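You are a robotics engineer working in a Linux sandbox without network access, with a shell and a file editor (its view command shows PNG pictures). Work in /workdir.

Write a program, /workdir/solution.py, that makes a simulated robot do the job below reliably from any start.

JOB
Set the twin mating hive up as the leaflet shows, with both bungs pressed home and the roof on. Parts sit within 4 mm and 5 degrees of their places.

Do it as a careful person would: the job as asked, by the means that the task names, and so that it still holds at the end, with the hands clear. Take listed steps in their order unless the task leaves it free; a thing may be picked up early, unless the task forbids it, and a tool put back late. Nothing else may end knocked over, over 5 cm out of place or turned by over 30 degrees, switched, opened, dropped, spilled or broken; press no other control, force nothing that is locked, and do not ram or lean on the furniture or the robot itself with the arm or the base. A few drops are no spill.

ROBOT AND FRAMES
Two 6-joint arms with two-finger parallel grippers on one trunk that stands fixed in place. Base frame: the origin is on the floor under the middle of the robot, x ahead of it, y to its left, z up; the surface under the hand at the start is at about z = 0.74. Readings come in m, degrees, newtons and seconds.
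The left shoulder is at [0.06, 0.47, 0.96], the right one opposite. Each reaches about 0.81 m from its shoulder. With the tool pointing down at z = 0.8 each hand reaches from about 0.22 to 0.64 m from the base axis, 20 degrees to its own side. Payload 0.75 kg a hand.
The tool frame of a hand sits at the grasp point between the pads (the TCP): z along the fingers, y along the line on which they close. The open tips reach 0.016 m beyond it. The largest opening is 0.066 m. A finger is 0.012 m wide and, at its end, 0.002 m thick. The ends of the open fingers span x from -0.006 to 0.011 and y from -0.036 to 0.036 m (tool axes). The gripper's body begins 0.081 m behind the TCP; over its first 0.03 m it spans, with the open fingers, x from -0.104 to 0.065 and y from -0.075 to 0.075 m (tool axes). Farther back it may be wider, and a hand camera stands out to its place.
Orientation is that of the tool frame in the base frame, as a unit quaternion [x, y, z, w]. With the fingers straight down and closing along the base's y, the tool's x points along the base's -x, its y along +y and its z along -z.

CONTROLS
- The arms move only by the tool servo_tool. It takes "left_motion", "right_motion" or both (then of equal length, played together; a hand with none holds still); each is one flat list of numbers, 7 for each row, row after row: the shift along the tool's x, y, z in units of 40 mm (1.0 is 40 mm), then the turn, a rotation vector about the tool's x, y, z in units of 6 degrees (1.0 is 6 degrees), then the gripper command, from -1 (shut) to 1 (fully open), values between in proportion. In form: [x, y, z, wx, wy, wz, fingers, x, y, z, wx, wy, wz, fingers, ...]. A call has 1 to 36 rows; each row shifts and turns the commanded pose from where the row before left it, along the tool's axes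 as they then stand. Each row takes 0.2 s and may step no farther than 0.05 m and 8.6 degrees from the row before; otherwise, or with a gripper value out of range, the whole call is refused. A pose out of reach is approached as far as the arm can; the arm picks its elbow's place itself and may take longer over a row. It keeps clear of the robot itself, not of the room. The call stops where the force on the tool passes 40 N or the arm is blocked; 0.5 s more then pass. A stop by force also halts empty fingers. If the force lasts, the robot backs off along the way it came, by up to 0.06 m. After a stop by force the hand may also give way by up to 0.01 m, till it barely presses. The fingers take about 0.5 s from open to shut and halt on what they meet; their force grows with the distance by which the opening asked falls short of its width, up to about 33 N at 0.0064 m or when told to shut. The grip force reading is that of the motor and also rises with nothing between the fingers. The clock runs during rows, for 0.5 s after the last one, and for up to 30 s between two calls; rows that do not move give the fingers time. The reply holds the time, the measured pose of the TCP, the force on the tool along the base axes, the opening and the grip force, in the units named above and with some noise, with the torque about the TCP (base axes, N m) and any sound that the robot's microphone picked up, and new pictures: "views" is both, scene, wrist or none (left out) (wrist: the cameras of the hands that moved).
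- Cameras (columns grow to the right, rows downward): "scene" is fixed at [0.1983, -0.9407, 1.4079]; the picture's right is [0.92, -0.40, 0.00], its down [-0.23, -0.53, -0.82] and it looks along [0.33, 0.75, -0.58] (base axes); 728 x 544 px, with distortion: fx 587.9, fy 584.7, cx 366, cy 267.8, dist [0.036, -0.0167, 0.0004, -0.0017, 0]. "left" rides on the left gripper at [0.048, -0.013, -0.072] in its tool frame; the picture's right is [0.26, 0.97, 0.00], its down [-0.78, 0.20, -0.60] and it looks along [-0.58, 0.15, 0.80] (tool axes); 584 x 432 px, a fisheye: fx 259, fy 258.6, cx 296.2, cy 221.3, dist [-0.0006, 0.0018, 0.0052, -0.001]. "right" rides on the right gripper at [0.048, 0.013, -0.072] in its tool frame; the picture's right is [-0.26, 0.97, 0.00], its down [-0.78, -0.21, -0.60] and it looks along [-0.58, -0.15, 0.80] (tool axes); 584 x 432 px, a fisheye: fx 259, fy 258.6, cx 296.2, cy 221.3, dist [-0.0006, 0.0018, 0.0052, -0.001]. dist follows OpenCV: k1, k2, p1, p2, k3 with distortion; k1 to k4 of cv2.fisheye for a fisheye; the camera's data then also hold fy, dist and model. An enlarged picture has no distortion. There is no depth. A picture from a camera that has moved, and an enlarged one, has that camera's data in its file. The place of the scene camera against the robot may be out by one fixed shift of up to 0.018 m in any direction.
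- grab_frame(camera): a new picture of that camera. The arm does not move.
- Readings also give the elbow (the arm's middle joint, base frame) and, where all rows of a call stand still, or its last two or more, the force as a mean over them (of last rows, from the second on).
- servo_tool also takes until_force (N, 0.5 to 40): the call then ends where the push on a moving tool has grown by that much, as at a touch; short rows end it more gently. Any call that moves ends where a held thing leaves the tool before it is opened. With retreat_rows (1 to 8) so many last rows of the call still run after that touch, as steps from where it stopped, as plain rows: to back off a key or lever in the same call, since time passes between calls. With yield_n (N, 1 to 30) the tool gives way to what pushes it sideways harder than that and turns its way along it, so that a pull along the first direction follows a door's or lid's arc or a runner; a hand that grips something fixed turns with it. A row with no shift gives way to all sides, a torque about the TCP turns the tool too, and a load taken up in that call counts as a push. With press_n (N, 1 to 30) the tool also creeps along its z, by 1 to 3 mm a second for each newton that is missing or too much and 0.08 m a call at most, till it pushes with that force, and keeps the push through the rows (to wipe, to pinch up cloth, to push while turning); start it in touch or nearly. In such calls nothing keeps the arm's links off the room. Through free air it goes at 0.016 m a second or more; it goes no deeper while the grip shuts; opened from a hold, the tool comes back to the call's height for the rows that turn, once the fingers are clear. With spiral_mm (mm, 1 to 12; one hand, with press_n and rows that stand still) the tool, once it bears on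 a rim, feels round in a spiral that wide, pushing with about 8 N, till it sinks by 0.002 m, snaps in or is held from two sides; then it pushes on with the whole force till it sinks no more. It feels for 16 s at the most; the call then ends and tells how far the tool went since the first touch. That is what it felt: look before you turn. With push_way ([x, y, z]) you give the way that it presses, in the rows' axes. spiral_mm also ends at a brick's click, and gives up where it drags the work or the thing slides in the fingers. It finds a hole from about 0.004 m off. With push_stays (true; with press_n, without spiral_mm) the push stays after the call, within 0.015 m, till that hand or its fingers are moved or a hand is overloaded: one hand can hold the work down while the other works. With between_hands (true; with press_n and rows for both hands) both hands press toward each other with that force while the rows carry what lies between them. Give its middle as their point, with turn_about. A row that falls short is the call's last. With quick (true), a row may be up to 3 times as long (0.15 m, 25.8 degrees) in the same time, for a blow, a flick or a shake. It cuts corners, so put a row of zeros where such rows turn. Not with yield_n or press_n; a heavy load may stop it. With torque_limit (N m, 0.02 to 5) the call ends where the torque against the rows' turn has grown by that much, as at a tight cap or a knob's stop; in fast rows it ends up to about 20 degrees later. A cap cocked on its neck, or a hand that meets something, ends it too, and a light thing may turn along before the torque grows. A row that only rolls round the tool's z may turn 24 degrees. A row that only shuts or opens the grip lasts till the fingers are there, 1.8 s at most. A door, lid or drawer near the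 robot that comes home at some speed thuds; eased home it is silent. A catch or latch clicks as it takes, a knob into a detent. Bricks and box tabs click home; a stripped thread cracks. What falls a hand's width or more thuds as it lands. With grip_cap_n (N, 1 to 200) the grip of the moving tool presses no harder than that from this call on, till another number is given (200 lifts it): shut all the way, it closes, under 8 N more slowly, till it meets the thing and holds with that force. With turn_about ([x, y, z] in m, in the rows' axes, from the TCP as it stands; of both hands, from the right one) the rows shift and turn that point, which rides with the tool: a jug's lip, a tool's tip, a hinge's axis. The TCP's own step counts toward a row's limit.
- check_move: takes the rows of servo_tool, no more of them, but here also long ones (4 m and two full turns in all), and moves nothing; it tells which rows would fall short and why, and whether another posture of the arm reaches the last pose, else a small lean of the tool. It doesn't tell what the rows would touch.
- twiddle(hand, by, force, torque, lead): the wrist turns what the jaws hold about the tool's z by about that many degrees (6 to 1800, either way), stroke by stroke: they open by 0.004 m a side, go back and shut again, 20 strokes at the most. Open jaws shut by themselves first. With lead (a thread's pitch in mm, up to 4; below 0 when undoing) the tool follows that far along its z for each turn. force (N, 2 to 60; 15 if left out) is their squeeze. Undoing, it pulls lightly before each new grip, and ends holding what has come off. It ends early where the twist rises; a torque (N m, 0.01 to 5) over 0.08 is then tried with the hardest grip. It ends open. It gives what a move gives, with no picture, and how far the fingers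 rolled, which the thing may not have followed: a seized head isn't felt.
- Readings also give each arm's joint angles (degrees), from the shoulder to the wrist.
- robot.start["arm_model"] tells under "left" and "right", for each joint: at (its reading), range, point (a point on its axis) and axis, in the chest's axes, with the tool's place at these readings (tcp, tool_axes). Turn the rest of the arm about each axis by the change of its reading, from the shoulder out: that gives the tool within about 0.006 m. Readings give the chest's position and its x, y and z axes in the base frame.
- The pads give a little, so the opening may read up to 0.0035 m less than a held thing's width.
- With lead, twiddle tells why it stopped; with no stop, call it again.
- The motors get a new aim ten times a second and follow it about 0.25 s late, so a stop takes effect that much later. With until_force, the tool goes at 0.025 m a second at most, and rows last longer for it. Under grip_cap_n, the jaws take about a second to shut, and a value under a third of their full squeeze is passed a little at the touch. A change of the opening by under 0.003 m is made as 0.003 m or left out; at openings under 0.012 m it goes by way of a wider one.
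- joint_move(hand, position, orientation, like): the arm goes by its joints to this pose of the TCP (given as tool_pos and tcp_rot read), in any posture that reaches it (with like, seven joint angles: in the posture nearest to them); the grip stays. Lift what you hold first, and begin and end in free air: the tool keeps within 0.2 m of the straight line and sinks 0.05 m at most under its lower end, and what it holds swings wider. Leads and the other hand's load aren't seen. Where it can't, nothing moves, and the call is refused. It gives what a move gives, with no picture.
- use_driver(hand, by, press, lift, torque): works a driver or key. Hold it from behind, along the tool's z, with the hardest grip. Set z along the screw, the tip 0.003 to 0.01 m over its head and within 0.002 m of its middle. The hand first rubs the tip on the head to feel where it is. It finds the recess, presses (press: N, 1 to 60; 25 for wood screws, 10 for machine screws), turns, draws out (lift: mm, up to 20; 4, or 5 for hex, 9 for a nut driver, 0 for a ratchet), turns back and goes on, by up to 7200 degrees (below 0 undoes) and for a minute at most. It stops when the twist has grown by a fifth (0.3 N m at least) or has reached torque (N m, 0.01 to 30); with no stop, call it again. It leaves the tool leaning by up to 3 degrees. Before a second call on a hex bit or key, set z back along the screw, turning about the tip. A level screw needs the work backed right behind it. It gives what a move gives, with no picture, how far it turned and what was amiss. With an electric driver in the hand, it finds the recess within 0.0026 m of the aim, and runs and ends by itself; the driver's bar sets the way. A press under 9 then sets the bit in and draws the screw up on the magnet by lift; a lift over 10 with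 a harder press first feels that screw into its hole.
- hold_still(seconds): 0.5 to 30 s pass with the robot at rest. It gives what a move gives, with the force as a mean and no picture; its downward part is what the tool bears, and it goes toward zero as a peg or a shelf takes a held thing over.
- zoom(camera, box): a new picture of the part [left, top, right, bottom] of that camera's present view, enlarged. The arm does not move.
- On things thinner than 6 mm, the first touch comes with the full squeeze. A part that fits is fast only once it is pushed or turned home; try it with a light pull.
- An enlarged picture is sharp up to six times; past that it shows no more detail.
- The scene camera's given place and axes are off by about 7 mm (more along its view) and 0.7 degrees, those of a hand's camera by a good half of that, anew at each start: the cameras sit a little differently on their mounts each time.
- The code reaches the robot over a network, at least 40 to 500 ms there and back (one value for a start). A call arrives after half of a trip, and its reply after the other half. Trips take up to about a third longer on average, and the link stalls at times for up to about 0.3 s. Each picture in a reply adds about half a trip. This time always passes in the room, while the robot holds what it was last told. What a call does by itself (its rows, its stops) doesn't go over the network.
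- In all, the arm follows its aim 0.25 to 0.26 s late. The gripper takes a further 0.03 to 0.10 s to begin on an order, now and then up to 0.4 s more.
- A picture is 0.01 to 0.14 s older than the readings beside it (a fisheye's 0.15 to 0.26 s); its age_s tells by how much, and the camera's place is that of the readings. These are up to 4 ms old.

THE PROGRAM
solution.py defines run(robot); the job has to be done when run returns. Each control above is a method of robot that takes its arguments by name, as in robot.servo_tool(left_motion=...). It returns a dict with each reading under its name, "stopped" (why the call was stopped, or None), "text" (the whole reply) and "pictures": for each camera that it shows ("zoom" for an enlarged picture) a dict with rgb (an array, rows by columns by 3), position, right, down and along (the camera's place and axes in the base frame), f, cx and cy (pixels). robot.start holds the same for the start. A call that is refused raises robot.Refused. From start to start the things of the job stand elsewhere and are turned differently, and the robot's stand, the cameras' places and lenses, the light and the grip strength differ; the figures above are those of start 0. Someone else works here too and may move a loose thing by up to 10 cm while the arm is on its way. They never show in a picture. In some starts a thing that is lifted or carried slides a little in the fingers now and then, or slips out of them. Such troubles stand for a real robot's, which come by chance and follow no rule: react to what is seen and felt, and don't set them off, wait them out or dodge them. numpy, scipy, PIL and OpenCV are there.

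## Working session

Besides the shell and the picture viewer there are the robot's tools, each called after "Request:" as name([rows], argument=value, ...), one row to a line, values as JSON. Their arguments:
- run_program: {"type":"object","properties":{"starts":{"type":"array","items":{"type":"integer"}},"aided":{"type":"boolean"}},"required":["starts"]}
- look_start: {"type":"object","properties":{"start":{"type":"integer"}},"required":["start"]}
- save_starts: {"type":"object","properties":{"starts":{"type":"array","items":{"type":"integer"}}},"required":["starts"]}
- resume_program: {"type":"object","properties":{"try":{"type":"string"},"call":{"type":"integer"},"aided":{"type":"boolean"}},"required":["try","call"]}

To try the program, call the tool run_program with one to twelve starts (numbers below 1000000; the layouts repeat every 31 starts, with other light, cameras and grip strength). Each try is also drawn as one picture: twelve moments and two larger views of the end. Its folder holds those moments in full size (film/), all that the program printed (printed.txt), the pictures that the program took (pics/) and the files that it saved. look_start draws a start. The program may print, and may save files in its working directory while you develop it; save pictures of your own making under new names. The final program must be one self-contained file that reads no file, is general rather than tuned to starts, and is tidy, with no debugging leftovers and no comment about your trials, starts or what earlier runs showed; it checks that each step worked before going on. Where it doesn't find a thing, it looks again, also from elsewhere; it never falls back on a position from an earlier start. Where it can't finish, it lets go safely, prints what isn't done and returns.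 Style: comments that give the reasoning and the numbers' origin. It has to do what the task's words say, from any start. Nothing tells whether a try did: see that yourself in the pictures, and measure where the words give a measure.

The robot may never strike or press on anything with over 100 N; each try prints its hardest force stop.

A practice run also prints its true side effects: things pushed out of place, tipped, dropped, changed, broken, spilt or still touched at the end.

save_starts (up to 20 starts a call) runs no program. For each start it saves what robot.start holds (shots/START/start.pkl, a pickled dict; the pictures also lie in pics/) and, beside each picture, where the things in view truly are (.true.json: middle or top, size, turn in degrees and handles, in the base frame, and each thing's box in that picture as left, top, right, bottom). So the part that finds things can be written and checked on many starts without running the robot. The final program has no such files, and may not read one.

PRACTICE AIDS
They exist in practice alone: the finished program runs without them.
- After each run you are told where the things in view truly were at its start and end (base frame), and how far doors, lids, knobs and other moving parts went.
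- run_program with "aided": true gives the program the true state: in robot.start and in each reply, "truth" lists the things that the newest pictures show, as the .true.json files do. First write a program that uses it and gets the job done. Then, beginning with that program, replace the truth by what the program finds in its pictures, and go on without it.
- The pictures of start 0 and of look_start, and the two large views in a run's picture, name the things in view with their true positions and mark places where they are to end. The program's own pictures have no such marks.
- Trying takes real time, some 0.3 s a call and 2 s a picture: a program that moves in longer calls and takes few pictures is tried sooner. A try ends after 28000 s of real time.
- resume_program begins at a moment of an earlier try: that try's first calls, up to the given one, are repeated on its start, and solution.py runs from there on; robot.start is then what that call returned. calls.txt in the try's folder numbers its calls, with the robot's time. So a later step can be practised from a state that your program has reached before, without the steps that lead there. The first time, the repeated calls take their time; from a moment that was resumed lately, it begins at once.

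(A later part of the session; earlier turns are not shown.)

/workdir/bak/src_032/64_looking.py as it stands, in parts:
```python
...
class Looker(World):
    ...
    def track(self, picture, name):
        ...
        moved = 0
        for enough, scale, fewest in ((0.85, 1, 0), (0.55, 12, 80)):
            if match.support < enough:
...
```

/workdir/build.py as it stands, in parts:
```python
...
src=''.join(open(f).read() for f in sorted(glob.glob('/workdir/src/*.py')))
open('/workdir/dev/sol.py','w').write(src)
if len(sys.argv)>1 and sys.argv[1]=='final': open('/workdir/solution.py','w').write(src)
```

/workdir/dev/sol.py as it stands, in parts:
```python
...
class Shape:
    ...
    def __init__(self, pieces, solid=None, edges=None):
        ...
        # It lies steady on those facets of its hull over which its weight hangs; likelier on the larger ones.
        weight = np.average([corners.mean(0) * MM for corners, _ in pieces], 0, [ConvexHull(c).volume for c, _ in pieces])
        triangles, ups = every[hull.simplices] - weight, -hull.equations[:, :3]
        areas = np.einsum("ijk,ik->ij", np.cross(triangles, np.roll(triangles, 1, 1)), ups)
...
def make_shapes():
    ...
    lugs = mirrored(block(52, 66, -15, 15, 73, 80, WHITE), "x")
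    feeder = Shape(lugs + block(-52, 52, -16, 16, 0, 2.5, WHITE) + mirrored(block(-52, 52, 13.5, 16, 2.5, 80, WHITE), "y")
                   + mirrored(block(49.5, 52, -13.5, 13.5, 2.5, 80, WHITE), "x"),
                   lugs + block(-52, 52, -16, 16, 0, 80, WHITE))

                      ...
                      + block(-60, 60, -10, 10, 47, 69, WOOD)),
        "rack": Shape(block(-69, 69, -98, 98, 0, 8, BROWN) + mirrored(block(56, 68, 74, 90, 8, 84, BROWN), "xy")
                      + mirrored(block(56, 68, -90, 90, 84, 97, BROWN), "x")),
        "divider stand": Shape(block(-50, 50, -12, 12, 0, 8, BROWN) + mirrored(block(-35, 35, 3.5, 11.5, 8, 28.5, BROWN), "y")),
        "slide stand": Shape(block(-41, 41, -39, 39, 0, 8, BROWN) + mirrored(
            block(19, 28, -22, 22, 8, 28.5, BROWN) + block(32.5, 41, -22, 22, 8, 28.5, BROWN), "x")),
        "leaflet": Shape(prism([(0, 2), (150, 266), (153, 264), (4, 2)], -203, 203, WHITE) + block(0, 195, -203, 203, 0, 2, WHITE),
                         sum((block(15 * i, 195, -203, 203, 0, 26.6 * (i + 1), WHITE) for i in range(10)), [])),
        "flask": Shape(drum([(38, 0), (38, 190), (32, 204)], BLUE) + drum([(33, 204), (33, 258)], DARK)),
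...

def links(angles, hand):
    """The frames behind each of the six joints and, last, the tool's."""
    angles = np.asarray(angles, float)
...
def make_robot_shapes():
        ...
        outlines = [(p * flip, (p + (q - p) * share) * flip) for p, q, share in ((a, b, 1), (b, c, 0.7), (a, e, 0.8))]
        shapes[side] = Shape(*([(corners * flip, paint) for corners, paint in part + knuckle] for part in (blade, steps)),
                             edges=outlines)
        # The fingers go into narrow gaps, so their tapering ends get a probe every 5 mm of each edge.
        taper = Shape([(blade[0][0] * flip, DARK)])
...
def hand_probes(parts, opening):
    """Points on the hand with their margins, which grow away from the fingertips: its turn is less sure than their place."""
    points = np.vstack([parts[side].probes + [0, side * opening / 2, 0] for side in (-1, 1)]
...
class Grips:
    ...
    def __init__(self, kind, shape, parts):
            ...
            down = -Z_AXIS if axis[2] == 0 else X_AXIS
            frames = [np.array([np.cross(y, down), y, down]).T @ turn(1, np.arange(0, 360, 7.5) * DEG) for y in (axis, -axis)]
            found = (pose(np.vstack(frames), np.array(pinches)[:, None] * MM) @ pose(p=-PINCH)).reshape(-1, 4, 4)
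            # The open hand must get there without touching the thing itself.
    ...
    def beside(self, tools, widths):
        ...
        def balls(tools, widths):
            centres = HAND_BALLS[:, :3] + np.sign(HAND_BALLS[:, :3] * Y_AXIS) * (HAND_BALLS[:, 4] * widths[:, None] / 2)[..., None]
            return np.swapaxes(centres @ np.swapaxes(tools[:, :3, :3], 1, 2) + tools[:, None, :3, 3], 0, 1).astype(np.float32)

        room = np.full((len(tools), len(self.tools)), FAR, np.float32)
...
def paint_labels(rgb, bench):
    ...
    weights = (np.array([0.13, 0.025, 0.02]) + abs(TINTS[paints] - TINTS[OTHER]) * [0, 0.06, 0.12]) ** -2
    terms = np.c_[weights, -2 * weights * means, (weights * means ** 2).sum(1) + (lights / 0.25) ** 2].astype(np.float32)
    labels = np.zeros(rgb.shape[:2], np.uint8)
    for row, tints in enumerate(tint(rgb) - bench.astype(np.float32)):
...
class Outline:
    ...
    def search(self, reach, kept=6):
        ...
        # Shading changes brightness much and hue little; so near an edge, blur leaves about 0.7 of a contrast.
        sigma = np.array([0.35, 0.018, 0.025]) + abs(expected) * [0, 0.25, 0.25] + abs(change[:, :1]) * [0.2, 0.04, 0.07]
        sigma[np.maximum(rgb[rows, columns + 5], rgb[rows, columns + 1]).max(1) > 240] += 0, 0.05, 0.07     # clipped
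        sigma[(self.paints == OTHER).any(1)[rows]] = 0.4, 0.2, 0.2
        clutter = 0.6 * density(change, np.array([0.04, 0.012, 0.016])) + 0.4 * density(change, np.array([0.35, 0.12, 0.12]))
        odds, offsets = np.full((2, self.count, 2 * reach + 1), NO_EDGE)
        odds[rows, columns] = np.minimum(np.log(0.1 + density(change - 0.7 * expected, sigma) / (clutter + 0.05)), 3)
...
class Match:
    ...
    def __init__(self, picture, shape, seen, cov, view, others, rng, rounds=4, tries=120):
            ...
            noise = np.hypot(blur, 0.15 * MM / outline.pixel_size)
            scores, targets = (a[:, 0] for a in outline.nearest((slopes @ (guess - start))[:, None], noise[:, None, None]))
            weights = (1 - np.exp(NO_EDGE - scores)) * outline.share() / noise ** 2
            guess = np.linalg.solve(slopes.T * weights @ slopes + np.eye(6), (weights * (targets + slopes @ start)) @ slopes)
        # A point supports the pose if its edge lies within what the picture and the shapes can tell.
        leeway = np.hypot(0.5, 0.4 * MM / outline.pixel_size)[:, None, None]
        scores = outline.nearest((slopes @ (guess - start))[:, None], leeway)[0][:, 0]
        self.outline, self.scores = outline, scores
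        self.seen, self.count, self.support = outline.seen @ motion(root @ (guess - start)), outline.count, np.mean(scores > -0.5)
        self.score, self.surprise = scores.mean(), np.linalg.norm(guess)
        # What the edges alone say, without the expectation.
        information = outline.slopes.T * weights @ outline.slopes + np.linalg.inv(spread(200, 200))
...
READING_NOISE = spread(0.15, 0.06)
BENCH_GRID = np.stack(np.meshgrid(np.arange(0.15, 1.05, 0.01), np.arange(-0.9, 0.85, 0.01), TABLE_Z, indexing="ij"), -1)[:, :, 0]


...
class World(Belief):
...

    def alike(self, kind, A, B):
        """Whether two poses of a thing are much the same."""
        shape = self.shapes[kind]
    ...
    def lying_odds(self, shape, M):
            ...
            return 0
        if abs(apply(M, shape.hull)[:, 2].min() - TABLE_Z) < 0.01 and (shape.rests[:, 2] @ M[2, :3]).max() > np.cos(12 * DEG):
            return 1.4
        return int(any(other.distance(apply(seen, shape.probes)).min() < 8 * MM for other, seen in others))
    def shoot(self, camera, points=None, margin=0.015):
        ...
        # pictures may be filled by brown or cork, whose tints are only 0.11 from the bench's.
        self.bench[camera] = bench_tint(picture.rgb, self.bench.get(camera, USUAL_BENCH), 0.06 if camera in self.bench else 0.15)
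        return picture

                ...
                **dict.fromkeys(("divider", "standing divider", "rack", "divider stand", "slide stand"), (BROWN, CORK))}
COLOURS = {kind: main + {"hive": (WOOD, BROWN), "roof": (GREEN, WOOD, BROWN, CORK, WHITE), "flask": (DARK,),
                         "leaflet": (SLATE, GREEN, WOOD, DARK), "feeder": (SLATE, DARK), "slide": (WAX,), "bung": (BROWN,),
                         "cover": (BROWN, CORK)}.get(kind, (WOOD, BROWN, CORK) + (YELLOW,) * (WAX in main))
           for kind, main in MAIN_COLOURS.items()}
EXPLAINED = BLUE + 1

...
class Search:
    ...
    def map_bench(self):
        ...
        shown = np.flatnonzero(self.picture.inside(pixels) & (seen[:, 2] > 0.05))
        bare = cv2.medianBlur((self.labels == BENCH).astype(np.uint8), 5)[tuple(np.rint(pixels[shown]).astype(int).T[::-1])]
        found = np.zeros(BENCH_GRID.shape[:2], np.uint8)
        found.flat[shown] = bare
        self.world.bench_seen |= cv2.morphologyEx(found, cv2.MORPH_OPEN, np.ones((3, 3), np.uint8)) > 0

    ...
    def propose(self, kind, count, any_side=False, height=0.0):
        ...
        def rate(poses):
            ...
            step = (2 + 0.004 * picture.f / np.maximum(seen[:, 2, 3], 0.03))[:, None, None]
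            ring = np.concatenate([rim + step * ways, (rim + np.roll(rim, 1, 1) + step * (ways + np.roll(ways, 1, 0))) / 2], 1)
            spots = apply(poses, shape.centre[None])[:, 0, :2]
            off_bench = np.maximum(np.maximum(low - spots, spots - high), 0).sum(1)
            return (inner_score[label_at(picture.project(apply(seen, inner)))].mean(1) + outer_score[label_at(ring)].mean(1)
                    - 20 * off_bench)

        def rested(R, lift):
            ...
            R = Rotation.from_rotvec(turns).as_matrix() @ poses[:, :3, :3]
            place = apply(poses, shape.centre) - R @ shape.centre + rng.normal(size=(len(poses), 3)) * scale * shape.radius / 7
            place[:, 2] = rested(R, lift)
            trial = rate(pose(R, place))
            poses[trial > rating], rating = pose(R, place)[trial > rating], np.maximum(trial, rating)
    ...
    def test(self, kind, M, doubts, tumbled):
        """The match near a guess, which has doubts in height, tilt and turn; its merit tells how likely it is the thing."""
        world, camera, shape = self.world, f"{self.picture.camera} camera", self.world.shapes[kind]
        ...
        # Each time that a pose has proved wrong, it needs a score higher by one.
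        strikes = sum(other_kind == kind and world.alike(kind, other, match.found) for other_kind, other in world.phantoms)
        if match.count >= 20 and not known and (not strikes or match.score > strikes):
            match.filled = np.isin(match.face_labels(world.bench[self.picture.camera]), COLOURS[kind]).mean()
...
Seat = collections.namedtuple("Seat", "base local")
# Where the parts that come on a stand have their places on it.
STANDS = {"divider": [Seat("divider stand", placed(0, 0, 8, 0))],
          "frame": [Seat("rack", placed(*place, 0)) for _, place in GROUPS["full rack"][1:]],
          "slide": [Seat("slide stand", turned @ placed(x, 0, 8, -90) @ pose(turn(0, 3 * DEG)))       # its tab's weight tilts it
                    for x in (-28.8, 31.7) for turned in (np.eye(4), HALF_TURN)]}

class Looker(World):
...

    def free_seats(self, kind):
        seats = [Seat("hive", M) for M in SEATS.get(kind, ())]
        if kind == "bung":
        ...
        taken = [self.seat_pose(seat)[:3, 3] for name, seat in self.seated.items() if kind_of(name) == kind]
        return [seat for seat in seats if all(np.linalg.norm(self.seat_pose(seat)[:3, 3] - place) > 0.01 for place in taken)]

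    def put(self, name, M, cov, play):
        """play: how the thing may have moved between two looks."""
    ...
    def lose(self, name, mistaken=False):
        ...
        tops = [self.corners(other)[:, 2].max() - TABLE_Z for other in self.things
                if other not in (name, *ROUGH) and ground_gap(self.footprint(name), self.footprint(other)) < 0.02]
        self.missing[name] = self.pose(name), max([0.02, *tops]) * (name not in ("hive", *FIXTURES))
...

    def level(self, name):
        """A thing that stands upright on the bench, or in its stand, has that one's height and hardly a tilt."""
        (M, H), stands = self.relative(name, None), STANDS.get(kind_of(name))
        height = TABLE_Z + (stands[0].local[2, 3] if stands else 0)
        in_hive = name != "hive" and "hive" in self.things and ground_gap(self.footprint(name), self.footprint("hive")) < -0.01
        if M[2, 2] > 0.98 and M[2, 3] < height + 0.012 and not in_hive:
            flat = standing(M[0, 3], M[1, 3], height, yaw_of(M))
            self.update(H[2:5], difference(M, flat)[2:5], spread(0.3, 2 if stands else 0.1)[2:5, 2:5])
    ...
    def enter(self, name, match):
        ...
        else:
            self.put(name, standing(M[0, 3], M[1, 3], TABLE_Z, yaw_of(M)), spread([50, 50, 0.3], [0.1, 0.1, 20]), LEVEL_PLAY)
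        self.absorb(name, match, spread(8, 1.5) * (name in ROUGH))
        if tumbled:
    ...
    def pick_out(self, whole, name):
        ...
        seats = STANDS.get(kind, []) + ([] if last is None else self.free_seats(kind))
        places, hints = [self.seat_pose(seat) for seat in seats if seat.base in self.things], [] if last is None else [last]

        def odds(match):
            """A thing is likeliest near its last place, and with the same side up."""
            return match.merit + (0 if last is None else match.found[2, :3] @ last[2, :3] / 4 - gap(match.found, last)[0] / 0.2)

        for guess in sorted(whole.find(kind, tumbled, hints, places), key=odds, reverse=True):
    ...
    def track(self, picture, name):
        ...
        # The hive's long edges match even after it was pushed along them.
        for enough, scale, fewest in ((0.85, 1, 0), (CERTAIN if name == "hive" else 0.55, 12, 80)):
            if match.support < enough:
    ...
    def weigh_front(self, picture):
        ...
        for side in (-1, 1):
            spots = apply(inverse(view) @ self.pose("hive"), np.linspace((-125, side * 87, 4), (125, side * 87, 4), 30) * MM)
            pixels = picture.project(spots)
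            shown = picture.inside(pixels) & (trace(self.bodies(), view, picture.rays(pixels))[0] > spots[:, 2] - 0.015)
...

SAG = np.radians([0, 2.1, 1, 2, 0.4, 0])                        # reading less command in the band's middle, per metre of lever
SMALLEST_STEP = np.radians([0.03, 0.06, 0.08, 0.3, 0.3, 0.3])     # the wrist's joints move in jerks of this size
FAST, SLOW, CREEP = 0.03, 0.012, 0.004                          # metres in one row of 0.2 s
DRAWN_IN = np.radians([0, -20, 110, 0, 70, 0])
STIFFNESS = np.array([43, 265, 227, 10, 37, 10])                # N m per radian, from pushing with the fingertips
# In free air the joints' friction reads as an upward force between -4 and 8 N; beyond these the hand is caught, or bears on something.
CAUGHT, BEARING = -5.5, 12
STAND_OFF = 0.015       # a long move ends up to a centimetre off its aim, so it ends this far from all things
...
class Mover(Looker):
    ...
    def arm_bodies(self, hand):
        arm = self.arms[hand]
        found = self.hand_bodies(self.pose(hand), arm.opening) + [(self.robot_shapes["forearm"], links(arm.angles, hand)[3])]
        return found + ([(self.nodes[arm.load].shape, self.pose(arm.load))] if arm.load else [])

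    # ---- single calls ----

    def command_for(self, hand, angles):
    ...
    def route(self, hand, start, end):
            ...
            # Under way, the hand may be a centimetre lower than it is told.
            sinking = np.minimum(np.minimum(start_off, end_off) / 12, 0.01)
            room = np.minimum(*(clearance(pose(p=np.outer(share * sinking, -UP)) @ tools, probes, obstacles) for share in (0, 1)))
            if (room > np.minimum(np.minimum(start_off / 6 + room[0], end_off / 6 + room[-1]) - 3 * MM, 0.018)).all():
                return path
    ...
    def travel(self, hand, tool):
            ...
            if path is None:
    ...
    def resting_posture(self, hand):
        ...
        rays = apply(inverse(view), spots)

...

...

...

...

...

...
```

```bash
cd /workdir && cat > /tmp/tidy.py <<'E'
import sys,glob
D=sys.argv[1]
def sub(n,a,b):
    f=glob.glob(f'{D}/{n}_*.py')[0];s=open(f).read();assert s.count(a)==1,(f,s.count(a),a);open(f,'w').write(s.replace(a,b))
sub(20,'''        weight = np.average([corners.mean(0) * MM for corners, _ in pieces], 0, [ConvexHull(c).volume for c, _ in pieces])
''','''        volumes = [ConvexHull(corners).volume for corners, _ in pieces]
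        weight = np.average([corners.mean(0) * MM for corners, _ in pieces], 0, volumes)
''')
sub(20,'''    feeder = Shape(lugs + block(-52, 52, -16, 16, 0, 2.5, WHITE) + mirrored(block(-52, 52, 13.5, 16, 2.5, 80, WHITE), "y")
''','''    feeder = Shape(lugs + block(-52, 52, -16, 16, 0, 2.5, WHITE)
                   + mirrored(block(-52, 52, 13.5, 16, 2.5, 80, WHITE), "y")
''')
sub(20,'''0, 8, BROWN) + mirrored(block(-35, 35, 3.5, 11.5, 8, 28.5, BROWN), "y")),''','''0, 8, BROWN)
                               + mirrored(block(-35, 35, 3.5, 11.5, 8, 28.5, BROWN), "y")),''')
sub(20,'''-203, 203, WHITE) + block(0, 195, -203, 203, 0, 2, WHITE),''','''-203, 203, WHITE)
                         + block(0, 195, -203, 203, 0, 2, WHITE),''')
sub(30,'''        shapes[side] = Shape(*([(corners * flip, paint) for corners, paint in part + knuckle] for part in (blade, steps)),
                             edges=outlines)
''','''        seen, solid = ([(corners * flip, paint) for corners, paint in part + knuckle] for part in (blade, steps))
        shapes[side] = Shape(seen, solid, outlines)
''')
sub(35,'''"""Points on the hand with their margins, which grow away from the fingertips: its turn is less sure than their place."""''',
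 '''"""Points on the hand, with margins that grow away from the fingertips: its turn is less sure than their place."""''')
sub(35,'''            frames = [np.array([np.cross(y, down), y, down]).T @ turn(1, np.arange(0, 360, 7.5) * DEG) for y in (axis, -axis)]
''','''            leans = turn(1, np.arange(0, 360, 7.5) * DEG)
            frames = [np.array([np.cross(y, down), y, down]).T @ leans for y in (axis, -axis)]
''')
sub(35,'''            centres = HAND_BALLS[:, :3] + np.sign(HAND_BALLS[:, :3] * Y_AXIS) * (HAND_BALLS[:, 4] * widths[:, None] / 2)[..., None]
            return np.swapaxes(centres @ np.swapaxes(tools[:, :3, :3], 1, 2) + tools[:, None, :3, 3], 0, 1).astype(np.float32)
''','''            opened = np.sign(HAND_BALLS[:, :3] * Y_AXIS) * (HAND_BALLS[:, 4] * widths[:, None] / 2)[..., None]
            return np.swapaxes(apply(tools, HAND_BALLS[:, :3] + opened), 0, 1).astype(np.float32)
''')
sub(50,'''    terms = np.c_[weights, -2 * weights * means, (weights * means ** 2).sum(1) + (lights / 0.25) ** 2].astype(np.float32)
''','''    constant = (weights * means ** 2).sum(1) + (lights / 0.25) ** 2
    terms = np.c_[weights, -2 * weights * means, constant].astype(np.float32)
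''')
sub(50,'''        sigma = np.array([0.35, 0.018, 0.025]) + abs(expected)''','''        sigma = [0.35, 0.018, 0.025] + abs(expected)''')
sub(50,'''        clutter = 0.6 * density(change, np.array([0.04, 0.012, 0.016])) + 0.4 * density(change, np.array([0.35, 0.12, 0.12]))
''','''        # Other edges are mostly faint grain, and else anything at all.
        clutter = (0.6 * density(change, np.array([0.04, 0.012, 0.016]))
                   + 0.4 * density(change, np.array([0.35, 0.12, 0.12])))
''')
sub(50,'''            scores, targets = (a[:, 0] for a in outline.nearest((slopes @ (guess - start))[:, None], noise[:, None, None]))
''','''            moves = (slopes @ (guess - start))[:, None]
            scores, targets = (column[:, 0] for column in outline.nearest(moves, noise[:, None, None]))
''')
sub(50,'''            guess = np.linalg.solve(slopes.T * weights @ slopes + np.eye(6), (weights * (targets + slopes @ start)) @ slopes)
''','''            pull = (weights * (targets + slopes @ start)) @ slopes
            guess = np.linalg.solve(slopes.T * weights @ slopes + np.eye(6), pull)
''')
sub(50,'''        self.outline, self.scores = outline, scores
        self.seen, self.count, self.support = outline.seen @ motion(root @ (guess - start)), outline.count, np.mean(scores > -0.5)
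        self.score, self.surprise = scores.mean(), np.linalg.norm(guess)
''','''        self.outline, self.seen = outline, outline.seen @ motion(root @ (guess - start))
        self.count, self.support, self.score = outline.count, np.mean(scores > -0.5), scores.mean()
''')
sub(60,'''BENCH_GRID = np.stack(np.meshgrid(np.arange(0.15, 1.05, 0.01), np.arange(-0.9, 0.85, 0.01), TABLE_Z, indexing="ij"), -1)[:, :, 0]
''','''# Spots a centimetre apart, over all that may be bench.
BENCH_GRID = np.stack(np.meshgrid(np.arange(0.15, 1.05, 0.01), np.arange(-0.9, 0.85, 0.01), TABLE_Z, indexing="ij"),
                      -1)[:, :, 0]
''')
sub(60,'''        if abs(apply(M, shape.hull)[:, 2].min() - TABLE_Z) < 0.01 and (shape.rests[:, 2] @ M[2, :3]).max() > np.cos(12 * DEG):
''','''        steady = (shape.rests[:, 2] @ M[2, :3]).max() > np.cos(12 * DEG)
        if steady and abs(apply(M, shape.hull)[:, 2].min() - TABLE_Z) < 0.01:
''')
sub(60,'''        self.bench[camera] = bench_tint(picture.rgb, self.bench.get(camera, USUAL_BENCH), 0.06 if camera in self.bench else 0.15)
''','''        before, leeway = (self.bench[camera], 0.06) if camera in self.bench else (USUAL_BENCH, 0.15)
        self.bench[camera] = bench_tint(picture.rgb, before, leeway)
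''')
sub(62,'''COLOURS = {kind: main + {"hive": (WOOD, BROWN), "roof": (GREEN, WOOD, BROWN, CORK, WHITE), "flask": (DARK,),
                         "leaflet": (SLATE, GREEN, WOOD, DARK), "feeder": (SLATE, DARK), "slide": (WAX,), "bung": (BROWN,),
                         "cover": (BROWN, CORK)}.get(kind, (WOOD, BROWN, CORK) + (YELLOW,) * (WAX in main))
           for kind, main in MAIN_COLOURS.items()}
''','''MORE_COLOURS = {"hive": (WOOD, BROWN), "roof": (GREEN, WOOD, BROWN, CORK, WHITE), "leaflet": (SLATE, GREEN, WOOD, DARK),
                "flask": (DARK,), "cover": (BROWN, CORK), "feeder": (SLATE, DARK), "slide": (WAX,), "bung": (BROWN,),
                **dict.fromkeys(("frame", "full rack"), (BROWN, CORK, YELLOW))}
COLOURS = {kind: main + MORE_COLOURS.get(kind, (WOOD,)) for kind, main in MAIN_COLOURS.items()}
''')
sub(62,'''        bare = cv2.medianBlur((self.labels == BENCH).astype(np.uint8), 5)[tuple(np.rint(pixels[shown]).astype(int).T[::-1])]
        found = np.zeros(BENCH_GRID.shape[:2], np.uint8)
        found.flat[shown] = bare
''','''        columns, rows = np.rint(pixels[shown]).astype(int).T
        found = np.zeros(BENCH_GRID.shape[:2], np.uint8)
        found.flat[shown] = cv2.medianBlur((self.labels == BENCH).astype(np.uint8), 5)[rows, columns]
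''')
sub(62,'''            ring = np.concatenate([rim + step * ways, (rim + np.roll(rim, 1, 1) + step * (ways + np.roll(ways, 1, 0))) / 2], 1)
''','''            between = (rim + np.roll(rim, 1, 1) + step * (ways + np.roll(ways, 1, 0))) / 2
            ring = np.concatenate([rim + step * ways, between], 1)
''')
sub(62,'''            return (inner_score[label_at(picture.project(apply(seen, inner)))].mean(1) + outer_score[label_at(ring)].mean(1)
                    - 20 * off_bench)
''','''            return (inner_score[label_at(picture.project(apply(seen, inner)))].mean(1)
                    + outer_score[label_at(ring)].mean(1) - 20 * off_bench)
''')
sub(62,'''            place = apply(poses, shape.centre) - R @ shape.centre + rng.normal(size=(len(poses), 3)) * scale * shape.radius / 7
''','''            place = apply(poses, shape.centre) - R @ shape.centre
            place += rng.normal(size=(len(poses), 3)) * scale * shape.radius / 7
''')
sub(62,'''"""The match near a guess, which has doubts in height, tilt and turn; its merit tells how likely it is the thing."""''',
 '''"""The match near a guess with doubts in height, tilt and turn; its merit tells how likely it is the thing."""''')
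sub(62,'''        strikes = sum(other_kind == kind and world.alike(kind, other, match.found) for other_kind, other in world.phantoms)
''','''        strikes = sum(world.alike(kind, wrong, match.found) for other, wrong in world.phantoms if other == kind)
''')
sub(64,'''# Where the parts that come on a stand have their places on it.
''','''# Where the parts that come on a stand have their places on it; a slide leans there, by its tab's weight.
''')
sub(64,'''3 * DEG)))       # its tab's weight tilts it
''','''3 * DEG)))
''')
sub(64,'''        return [seat for seat in seats if all(np.linalg.norm(self.seat_pose(seat)[:3, 3] - place) > 0.01 for place in taken)]
''','''        return [seat for seat in seats
                if all(np.linalg.norm(self.seat_pose(seat)[:3, 3] - place) > 0.01 for place in taken)]
''')
sub(64,'''        in_hive = name != "hive" and "hive" in self.things and ground_gap(self.footprint(name), self.footprint("hive")) < -0.01
        if M[2, 2] > 0.98 and M[2, 3] < height + 0.012 and not in_hive:
''','''        if M[2, 2] > 0.98 and M[2, 3] < height + 0.012 and not self.in_hive(name):
''')
sub(64,'''    def level(self, name):
''','''    def in_hive(self, name):
        return name != "hive" and "hive" in self.things and self.apart(name, "hive") < -0.01

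    def level(self, name):
''')
sub(60,'''    def alike(self, kind, A, B):
''','''    def apart(self, name, other):
        """The gap between two things as seen from above."""
        return ground_gap(self.footprint(name), self.footprint(other))

    def alike(self, kind, A, B):
''')
sub(64,'''ground_gap(self.footprint(name), self.footprint(other)) < 0.02]''','''self.apart(name, other) < 0.02]''')
sub(80,'''        return [other for other in self.unseated()
                if other != name and ground_gap(self.footprint(name), self.footprint(other)) < 0.1]
''','''        return [other for other in self.unseated() if other != name and self.apart(name, other) < 0.1]
''')
sub(85,'''        amiss = [name for name in names if ground_gap(self.footprint(name), self.footprint("hive")) < -0.01]
''','''        amiss = [name for name in names if self.in_hive(name)]
''')
sub(64,'''            self.put(name, standing(M[0, 3], M[1, 3], TABLE_Z, yaw_of(M)), spread([50, 50, 0.3], [0.1, 0.1, 20]), LEVEL_PLAY)
''','''            upright = standing(M[0, 3], M[1, 3], TABLE_Z, yaw_of(M))
            self.put(name, upright, spread([50, 50, 0.3], [0.1, 0.1, 20]), LEVEL_PLAY)
''')
sub(64,'''        places, hints = [self.seat_pose(seat) for seat in seats if seat.base in self.things], [] if last is None else [last]
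''','''        places = [self.seat_pose(seat) for seat in seats if seat.base in self.things]
        hints = [] if last is None else [last]
''')
sub(64,'''            return match.merit + (0 if last is None else match.found[2, :3] @ last[2, :3] / 4 - gap(match.found, last)[0] / 0.2)
''','''            return match.merit + sum(match.found[2, :3] @ M[2, :3] / 4 - gap(match.found, M)[0] / 0.2 for M in hints)
''')
sub(64,'''            spots = apply(inverse(view) @ self.pose("hive"), np.linspace((-125, side * 87, 4), (125, side * 87, 4), 30) * MM)
''','''            board = np.linspace((-125, side * 87, 4), (125, side * 87, 4), 30) * MM
            spots = apply(inverse(view) @ self.pose("hive"), board)
''')
sub(70,'''SAG = np.radians([0, 2.1, 1, 2, 0.4, 0])                        # reading less command in the band's middle, per metre of lever
SMALLEST_STEP = np.radians([0.03, 0.06, 0.08, 0.3, 0.3, 0.3])     # the wrist's joints move in jerks of this size
FAST, SLOW, CREEP = 0.03, 0.012, 0.004                          # metres in one row of 0.2 s
DRAWN_IN = np.radians([0, -20, 110, 0, 70, 0])
STIFFNESS = np.array([43, 265, 227, 10, 37, 10])                # N m per radian, from pushing with the fingertips
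# In free air the joints' friction reads as an upward force between -4 and 8 N; beyond these the hand is caught, or bears on something.
''','''# Measured joint by joint: the reading less the command in the band's middle, per metre of lever; the
# size of the jerks in which it moves; and its stiffness in N m per radian under a push with the fingertips.
SAG = np.radians([0, 2.1, 1, 2, 0.4, 0])
SMALLEST_STEP = np.radians([0.03, 0.06, 0.08, 0.3, 0.3, 0.3])
STIFFNESS = np.array([43, 265, 227, 10, 37, 10])
FAST, SLOW, CREEP = 0.03, 0.012, 0.004      # metres in one row of 0.2 s
DRAWN_IN = np.radians([0, -20, 110, 0, 70, 0])
# In free air the joints' friction reads as an upward force between -4 and 8 N.  Well beyond these,
# the hand is caught, or it bears on something.
''')
sub(70,'''        found = self.hand_bodies(self.pose(hand), arm.opening) + [(self.robot_shapes["forearm"], links(arm.angles, hand)[3])]
''','''        found = self.hand_bodies(self.pose(hand), arm.opening)
        found.append((self.robot_shapes["forearm"], links(arm.angles, hand)[3]))
''')
sub(70,'''            sinking = np.minimum(np.minimum(start_off, end_off) / 12, 0.01)
            room = np.minimum(*(clearance(pose(p=np.outer(share * sinking, -UP)) @ tools, probes, obstacles) for share in (0, 1)))
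''','''            sunk = pose(p=np.outer(np.minimum(np.minimum(start_off, end_off) / 12, 0.01), -UP)) @ tools
            room = np.minimum(clearance(tools, probes, obstacles), clearance(sunk, probes, obstacles))
''')
sub(70,'''                drawn = [np.r_[angles[0], angles[1:3] + height * (DRAWN_IN - angles)[1:3], angles[3:]] for angles in (start, end)]
''','''                drawn = [angles + height * (DRAWN_IN - angles) * [0, 1, 1, 0, 0, 0] for angles in (start, end)]
''')
sub(70,'''        spots = np.stack(np.meshgrid(np.linspace(0.24, 0.8, 20), np.linspace(-0.7, 0.6, 40), TABLE_Z), -1).reshape(-1, 3)
        rays = apply(inverse(view), spots)
''','''        spots = np.stack(np.meshgrid(np.linspace(0.24, 0.8, 20), np.linspace(-0.7, 0.6, 40), TABLE_Z), -1)
        rays = apply(inverse(view), spots.reshape(-1, 3))
''')
sub(70,'''            bodies = [(parts["upper arm"], frames[1]), (parts["forearm"], frames[3])] + self.hand_bodies(frames[6], FULL_OPENING)
''','''            bodies = [(parts["upper arm"], frames[1]), (parts["forearm"], frames[3])]
            bodies += self.hand_bodies(frames[6], FULL_OPENING)
''')
sub(75,'''"""Looks at things through the scene camera, at doubtful ones also enlarged; those that are gone become missing."""''',
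 '''"""Looks at things through the scene camera, enlarged if in doubt; those that are gone become missing."""''')
sub(75,'''"""Takes a close look at a thing that only one view has shown.  In doubt it is sought afresh; the two finds have to agree."""''',
 '''"""Looks closely at a thing that only one view has shown.  In doubt it is sought afresh: both must agree."""''')
sub(75,'''                tool = None if self.arms[hand].load else self.view_from(hand, target, 0.3, self.rng.normal(size=3) - 2 * UP)
                if tool is not None:
                    view = tool @ self.nodes[f"{hand} camera"].local
                    shown = self.in_view(view, spots, things + self.hand_bodies(tool, self.arms[hand].opening)[:2], 0.55)
''','''                arm = self.arms[hand]
                tool = None if arm.load else self.view_from(hand, target, 0.3, self.rng.normal(size=3) - 2 * UP)
                if tool is not None:
                    view = tool @ self.nodes[f"{hand} camera"].local
                    shown = self.in_view(view, spots, things + self.hand_bodies(tool, arm.opening)[:2], 0.55)
''')
sub(80,'''        openings, movable = np.broadcast_to(openings, cost.shape), np.array([[name in loose] for name in ("bench", *names, "mount")])
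''','''        openings = np.broadcast_to(openings, cost.shape)
        movable = np.array([[name in loose] for name in ("bench", *names, "mount")])
''')
sub(80,'''            cost[some] += np.where(rooms > np.where(movable, MM, -2 * MM), (np.maximum(6 * MM - rooms, 0) / (4 * MM)) ** 2,
                                   np.where(movable, IN_THE_WAY, np.inf)).sum(0)
''','''            tight, barred = (np.maximum(6 * MM - rooms, 0) / (4 * MM)) ** 2, np.where(movable, IN_THE_WAY, np.inf)
            cost[some] += np.where(rooms > np.where(movable, MM, -2 * MM), tight, barred).sum(0)
''')
sub(80,'''            cost[some] += self.rate(hand, M @ grips.tools[some], grips.widths[some] + 0.01, lift, self.around(name), loose)
''','''            openings = grips.widths[some] + 0.01
            cost[some] += self.rate(hand, M @ grips.tools[some], openings, lift, self.around(name), loose)
''')
sub(80,'''        self.set_opening(hand, self.opening_for(self.pose(name) @ tool, width, self.around(name), (26, 20, 15, 10)))
        self.travel(hand, self.pose(name) @ tool @ shift(z=-BACK_OFF))
        before = self.pose(name) @ tool
        room = self.rooms_for(before, self.arms[hand].opening, self.around(name)).min()
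        self.inspect(hand, name, *self.neighbours(name))
        if gap(before, self.pose(name) @ tool)[0] > 0.02:
            raise Trouble(f"the {name} has moved")
        if self.rooms_for(self.pose(name) @ tool, self.arms[hand].opening, self.around(name)).min() < min(room, 0) - 4 * MM:
            raise Trouble(f"something has come too near the {name}")
        self.glide(hand, self.pose(name) @ tool @ shift(z=-0.02))
        self.inspect(hand, name)
        self.settle(hand, self.pose(name) @ tool @ shift(z=-0.02), 2 * MM)
        self.glide(hand, self.pose(name) @ tool, CREEP)
        if np.linalg.norm(self.miss(hand, self.pose(name) @ tool)[0]) < 0.012:
            self.settle(hand, self.pose(name) @ tool, 1.8 * MM, CREEP, tries=3, height=2 * MM)
        if np.linalg.norm(self.miss(hand, self.pose(name) @ tool)[0]) > 6.5 * MM:
''','''        def aim(back=0.0):
            return self.pose(name) @ tool @ shift(z=-back)

        def room():
            return self.rooms_for(aim(), self.arms[hand].opening, self.around(name)).min()

        self.set_opening(hand, self.opening_for(aim(), width, self.around(name), (26, 20, 15, 10)))
        self.travel(hand, aim(BACK_OFF))
        aim_before, room_before = aim(), room()
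        self.inspect(hand, name, *self.neighbours(name))
        if gap(aim_before, aim())[0] > 0.02:
            raise Trouble(f"the {name} has moved")
        if room() < min(room_before, 0) - 4 * MM:
            raise Trouble(f"something has come too near the {name}")
        self.glide(hand, aim(0.02))
        self.inspect(hand, name)
        self.settle(hand, aim(0.02), 2 * MM)
        self.glide(hand, aim(), CREEP)
        if np.linalg.norm(self.miss(hand, aim())[0]) < 0.012:
            self.settle(hand, aim(), 1.8 * MM, CREEP, tries=3, height=2 * MM)
        if np.linalg.norm(self.miss(hand, aim())[0]) > 6.5 * MM:
''')
sub(80,'''"""Where a fingertip may begin to draw a thing each of some ways, and the costs: on its top, or behind it as a rake."""''',
 '''"""For each way to draw a thing: a spot for a fingertip, on its top or behind it as a rake, and its cost."""''')
sub(80,'''        # Borne on from above, the thing stays upright while the finger's push, with friction, points well inside its foot.
''','''        # The thing stays upright while the finger's push, with its friction, points well inside its foot.
''')
sub(80,'''        raking = np.where(ground_gap(self.footprint(name), footprint(spots[:, None])) > 0, (4 * aside[:, 0] / shape.radius) ** 2, np.inf)
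''','''        outside = ground_gap(self.footprint(name), footprint(spots[:, None])) > 0
        raking = np.where(outside, (4 * aside[:, 0] / shape.radius) ** 2, np.inf)
''')
sub(80,'''            cost = cost[best] + sum(self.rate(hand, pose(p=share * some) @ tools, 0, 0.02, others) for share in (0.5, 1))
''','''            cost = cost[best] + sum(self.rate(hand, pose(p=way) @ tools, 0, 0.02, others) for way in (some / 2, some))
''')
sub(80,'''        spots = lying(shape, R, *(rng.choice(cells, count) - R @ shape.centre).T[:2]) if len(cells) else np.zeros((0, 4, 4))
''','''        spots = np.zeros((0, 4, 4))
        if len(cells):
            spots = lying(shape, R, *(rng.choice(cells, count) - R @ shape.centre).T[:2])
''')
sub(80,'''                spots, costs = np.vstack([spots, stacked[gaps > 0.005]]), np.r_[costs, np.full(np.sum(gaps > 0.005), 5.0)]
''','''                stacked = stacked[gaps > 0.005]
                spots, costs = np.vstack([spots, stacked]), np.r_[costs, np.full(len(stacked), 5.0)]
''')
sub(80,'''        cost += 1 - M[:, 2, 2] + np.where((left[:, 1] - right[:, 1] > 0.24) & (np.minimum(left, right)[:, 2] > 0.98), 0, np.inf)
''','''        apart = (left[:, 1] - right[:, 1] > 0.24) & (np.minimum(left, right)[:, 2] > 0.98)
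        cost += 1 - M[:, 2, 2] + np.where(apart, 0, np.inf)
''')
sub(80,'''        return values[OTHER_HAND[giver]] + grips.costs + passing_cost(grips.beside(held[None], np.array([arm.width]))[0])
''','''        (room,) = grips.beside(held[None], np.array([arm.width]))
        return values[OTHER_HAND[giver]] + grips.costs + passing_cost(room)
''')
sub(85,'''        costs = np.array([self.rate(hand, shift(z=DROP[kind]) @ self.seat_pose(seat) @ tools, openings, HOVER[kind], names, loose, leeway)
                          for seat in seats])
''','''        places = [shift(z=DROP[kind]) @ self.seat_pose(seat) for seat in seats]
        costs = np.array([self.rate(hand, M @ tools, openings, HOVER[kind], names, loose, leeway) for M in places])
''')
sub(85,'''            values = {hand: np.resize(value.reshape(len(likenesses(kind)), -1).min(0), len(value)) for hand, value in values.items()}
        for _ in range(2):
            values = {hand: np.minimum(values[hand], (grips.passing_costs + values[OTHER_HAND[hand]] + grips.costs).min(1))
                      for hand in HANDS}
''','''            values = {hand: np.resize(value.reshape(len(likenesses(kind)), -1).min(0), len(value))
                      for hand, value in values.items()}
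        # It may be handed over up to twice.
        for _ in range(2):
            passed = {hand: (grips.passing_costs + values[OTHER_HAND[hand]] + grips.costs).min(1) for hand in HANDS}
            values = {hand: np.minimum(values[hand], passed[hand]) for hand in HANDS}
''')
sub(85,'''            plans.append(self.plan_taking(name, {hand: np.minimum(values[hand], regrasps) for hand in HANDS}, self.loose(name)))
''','''            onward = {hand: np.minimum(values[hand], regrasps) for hand in HANDS}
            plans.append(self.plan_taking(name, onward, self.loose(name)))
''')
sub(85,'''            lean, nearer = (np.interp(height / MM, (12, 28, 36, 41), values) for values in ((0, 5, 5, 5), (0, 2, 2, -2.5)))
''','''            lean = np.interp(height / MM, (12, 28), (0, 5))
            nearer = np.interp(height / MM, (12, 28, 36, 41), (0, 2, 2, -2.5))
''')
sub(85,'''"""Lowers a part through a narrows in short steps.  If it catches, it is pushed lightly, drawn to its place and swayed."""''',
 '''"""Lowers a part through a narrows in short steps; if it catches, pushes lightly and sways it into place."""''')
sub(85,'''                self.glide(hand, self.aim(name, seat, max(through - 3.5 * MM, before - 9 * MM)), CREEP, point, afresh=True)
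''','''                lower = max(through - 3.5 * MM, before - 9 * MM)
                self.glide(hand, self.aim(name, seat, lower), CREEP, point, afresh=True)
''')
sub(85,'''            if off[2] + 0.6 * np.linalg.norm(turned[:2]) * self.nodes[name].shape.radius < through + (3 if sunk else 1) * MM:
''','''            highest = off[2] + 0.6 * np.linalg.norm(turned[:2]) * self.nodes[name].shape.radius
            if highest < through + (3 if sunk else 1) * MM:
''')
sub(88,'''        return grips.costs + self.rate(hand, self.pose(name) @ grips.tools, grips.widths + 0.01, self.lift_for(name), names)
''','''        tools = self.pose(name) @ grips.tools
        return grips.costs + self.rate(hand, tools, grips.widths + 0.01, self.lift_for(name), names)
''')
sub(88,'''                    far = np.min([np.linalg.norm(((sites @ seat)[:, :3, 3] - shoulder(hand))[:, :2], axis=1) for hand in HANDS], axis=0)
                    total += (np.maximum(far - 0.56, 0) / 0.045) ** 2
''','''                    total += (np.maximum(from_shoulders((sites @ seat)[:, :3, 3]) - 0.56, 0) / 0.045) ** 2
''')
sub(80,'''        reach = np.min([np.linalg.norm((cells - shoulder(hand))[:, :2], axis=1) for hand in HANDS], axis=0)
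        cells = cells[(room > np.sort(shape.high - shape.low)[1] / 2) & (reach < 0.68)]
''','''        cells = cells[(room > np.sort(shape.high - shape.low)[1] / 2) & (from_shoulders(cells) < 0.68)]
''')
sub(30,'''def links(angles, hand):
''','''def from_shoulders(points):
    """How far points lie from the nearer shoulder, as seen from above."""
    return np.min([np.linalg.norm((points - shoulder(hand))[:, :2], axis=1) for hand in HANDS], axis=0)


def links(angles, hand):
''')
sub(88,'''                        cost[near] += np.where(clearance(poses[near], grips.probes[::3], self.solids(self.fixed())) > 0.01, 0, np.inf)
''','''                        room = clearance(poses[near], grips.probes[::3], self.solids(self.fixed()))
                        cost[near] += np.where(room > 0.01, 0, np.inf)
''')
sub(88,'''"""For footprints of the hive: the room that they leave for a hand that takes a thing or, failing that, touches it."""''',
 '''"""The room that footprints of the hive leave for a hand that takes a thing or, failing that, touches it."""''')
sub(88,'''        tools = np.vstack([self.pose(name) @ grips.tools[self.taking_costs(hand, name, self.fixed()) < 8] for hand in HANDS])
''','''        holds = np.vstack([grips.tools[self.taking_costs(hand, name, self.fixed()) < 8] for hand in HANDS])
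        tools = self.pose(name) @ holds
''')
sub(88,'''        prices = np.array([CLEARING if np.isfinite(self.plan_taking(name, None, self.loose(name)).cost) else 15 * CLEARING
                           for name in loose])
''','''        takeable = np.isfinite([self.plan_taking(name, None, self.loose(name)).cost for name in loose])
        prices = np.where(takeable, CLEARING, 15 * CLEARING)
''')
sub(88,'''        graph = csr_matrix((np.concatenate(weights), (np.concatenate(sources), np.concatenate(targets))), (cells.size,) * 2)
''','''        sources, targets, weights = map(np.concatenate, (sources, targets, weights))
        graph = csr_matrix((weights, (sources, targets)), (cells.size, cells.size))
''')
sub(90,'''        left = [kind for kind, seats in SEATS.items() if sum(kind_of(name) == kind for name in builder.seated) < len(seats)]
''','''        left = [kind for kind in SEATS if not builder.all_seated(kind)]
''')
sub(88,'''            if sum(kind_of(name) == kind for name in self.seated) == len(seats):
''','''            if self.all_seated(kind):
''')
sub(64,'''    def free_seats(self, kind):
''','''    def all_seated(self, kind):
        return sum(kind_of(name) == kind for name in self.seated) == len(SEATS[kind])

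    def free_seats(self, kind):
''')
E
rm -rf /tmp/old && cp -r src /tmp/old && cat > /tmp/rev.py <<'E'
import sys;sys.path.insert(0,'/workdir/dev')
from ed import *
sub('/tmp/old/64_looking.py','(CERTAIN if name == "hive" else 0.55, 12, 80)','(0.55, 12, 80)')
sub('/tmp/old/88_siting.py','shift(z=rise) @ aim','aim')
sub('/tmp/old/85_fitting.py','> 13 * DEG','> 130 * DEG')
E
python /tmp/rev.py; python /tmp/tidy.py /tmp/old && python /tmp/tidy.py /workdir/src && python build.py && awk 'length($0)>120{print NR":"$0}' dev/sol.py; grep -n "\.scores\|\.surprise\|wrap(\|def doubt\|\.doubt(\|arm.force\|\.force" dev/sol.py | cut -c1-140
mkdir -p /tmp/rp && cat /tmp/old/*.py > /tmp/rp/sol.py && cat > /tmp/rp/cmp.py <<'E'
import os;os.environ['OMP_NUM_THREADS']='1'
import sys;sys.path[:0]=['/tmp/rp','/workdir/dev']
import sol,hooks,numpy as np,time
assert sol.__file__.startswith('/tmp/rp')
Refused=hooks.Replay.Refused
class R(hooks.Replay):
    worst=0
    def __getattr__(s,m):
        f=super().__getattr__(m)
        def call(**k):
            r=f(**k);kk=s.recs[s.n][1]
            for key in k:
                if key.endswith('motion') or key=='box':
                    d=abs(np.array(k[key])-kk[key]).max() if key in kk and len(k[key])==len(kk[key]) else 99
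                    if d>1e-3:raise hooks.End(f'args differ at {s.n} {key} {d}')
            return r
        return call
for run in sys.argv[1:]:
    r=R(run);t=time.time()
    try:sol.run(r);print(run,'complete',r.n,time.time()-t)
    except hooks.End as e:print(run,e)
E
cd /tmp/rp && (timeout 560 python cmp.py 033_start21 033_start20 & timeout 560 python cmp.py 033_start22 033_start25; wait)
```

```text
65:def wrap(angle):
669:    def doubt(self, name, frame):
977:        self.force = np.array(reply[f"{self.hand}_wrist_force"])
1674:            if attempt < tries and self.arms[hand].force[2] < BEARING:
2133:            if self.arms[hand].force[2] > CAUGHT or self.miss(hand, start)[0][2] > 0.008:
2799:                rise = self.miss(hand, aim)[0][2] + 0.5 * MM * self.arms[hand].force[2]
033_start21 complete 672 192.565283536911
033_start20 complete 688 165.14166474342346
033_start22 complete 718 197.42558336257935
033_start25 complete 711 168.66564893722534
```

```bash
cd /workdir && ls && wc -l src/* && cat build.py && ls bak && cat solution.py | head -40
```

```text
bak
build.py
dev
dump.py
mont.py
pics
runs
shots
solution.py
src
start0
v
    14 src/00_head.py
    95 src/10_geometry.py
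   210 src/20_shapes.py
   147 src/30_arms.py
   137 src/35_grips.py
    93 src/40_belief.py
   236 src/50_vision.py
   186 src/60_world.py
   181 src/62_search.py
   217 src/64_looking.py
   288 src/70_motion.py
   128 src/75_seeking.py
   412 src/80_handling.py
   283 src/85_fitting.py
   181 src/88_siting.py
   134 src/90_job.py
  2942 total
import glob,sys
src=''.join(open(f).read() for f in sorted(glob.glob('/workdir/src/*.py')))
open('/workdir/dev/sol.py','w').write(src)
if len(sys.argv)>1 and sys.argv[1]=='final': open('/workdir/solution.py','w').write(src)
src_022
src_026
src_030
src_032
src_033b
import os;os.environ['OMP_NUM_THREADS']='1'
import sys;sys.path.insert(0,'/workdir/dev')
from sol import *
from hooks import *
import sol,resource
def run(robot):
    install();install2();install3();sol.run(Recorder(robot));log('END real %.0f cpu %.0f MEM'%(time.time()-T0,time.process_time()),resource.getrusage(0).ru_maxrss/1e3)
```

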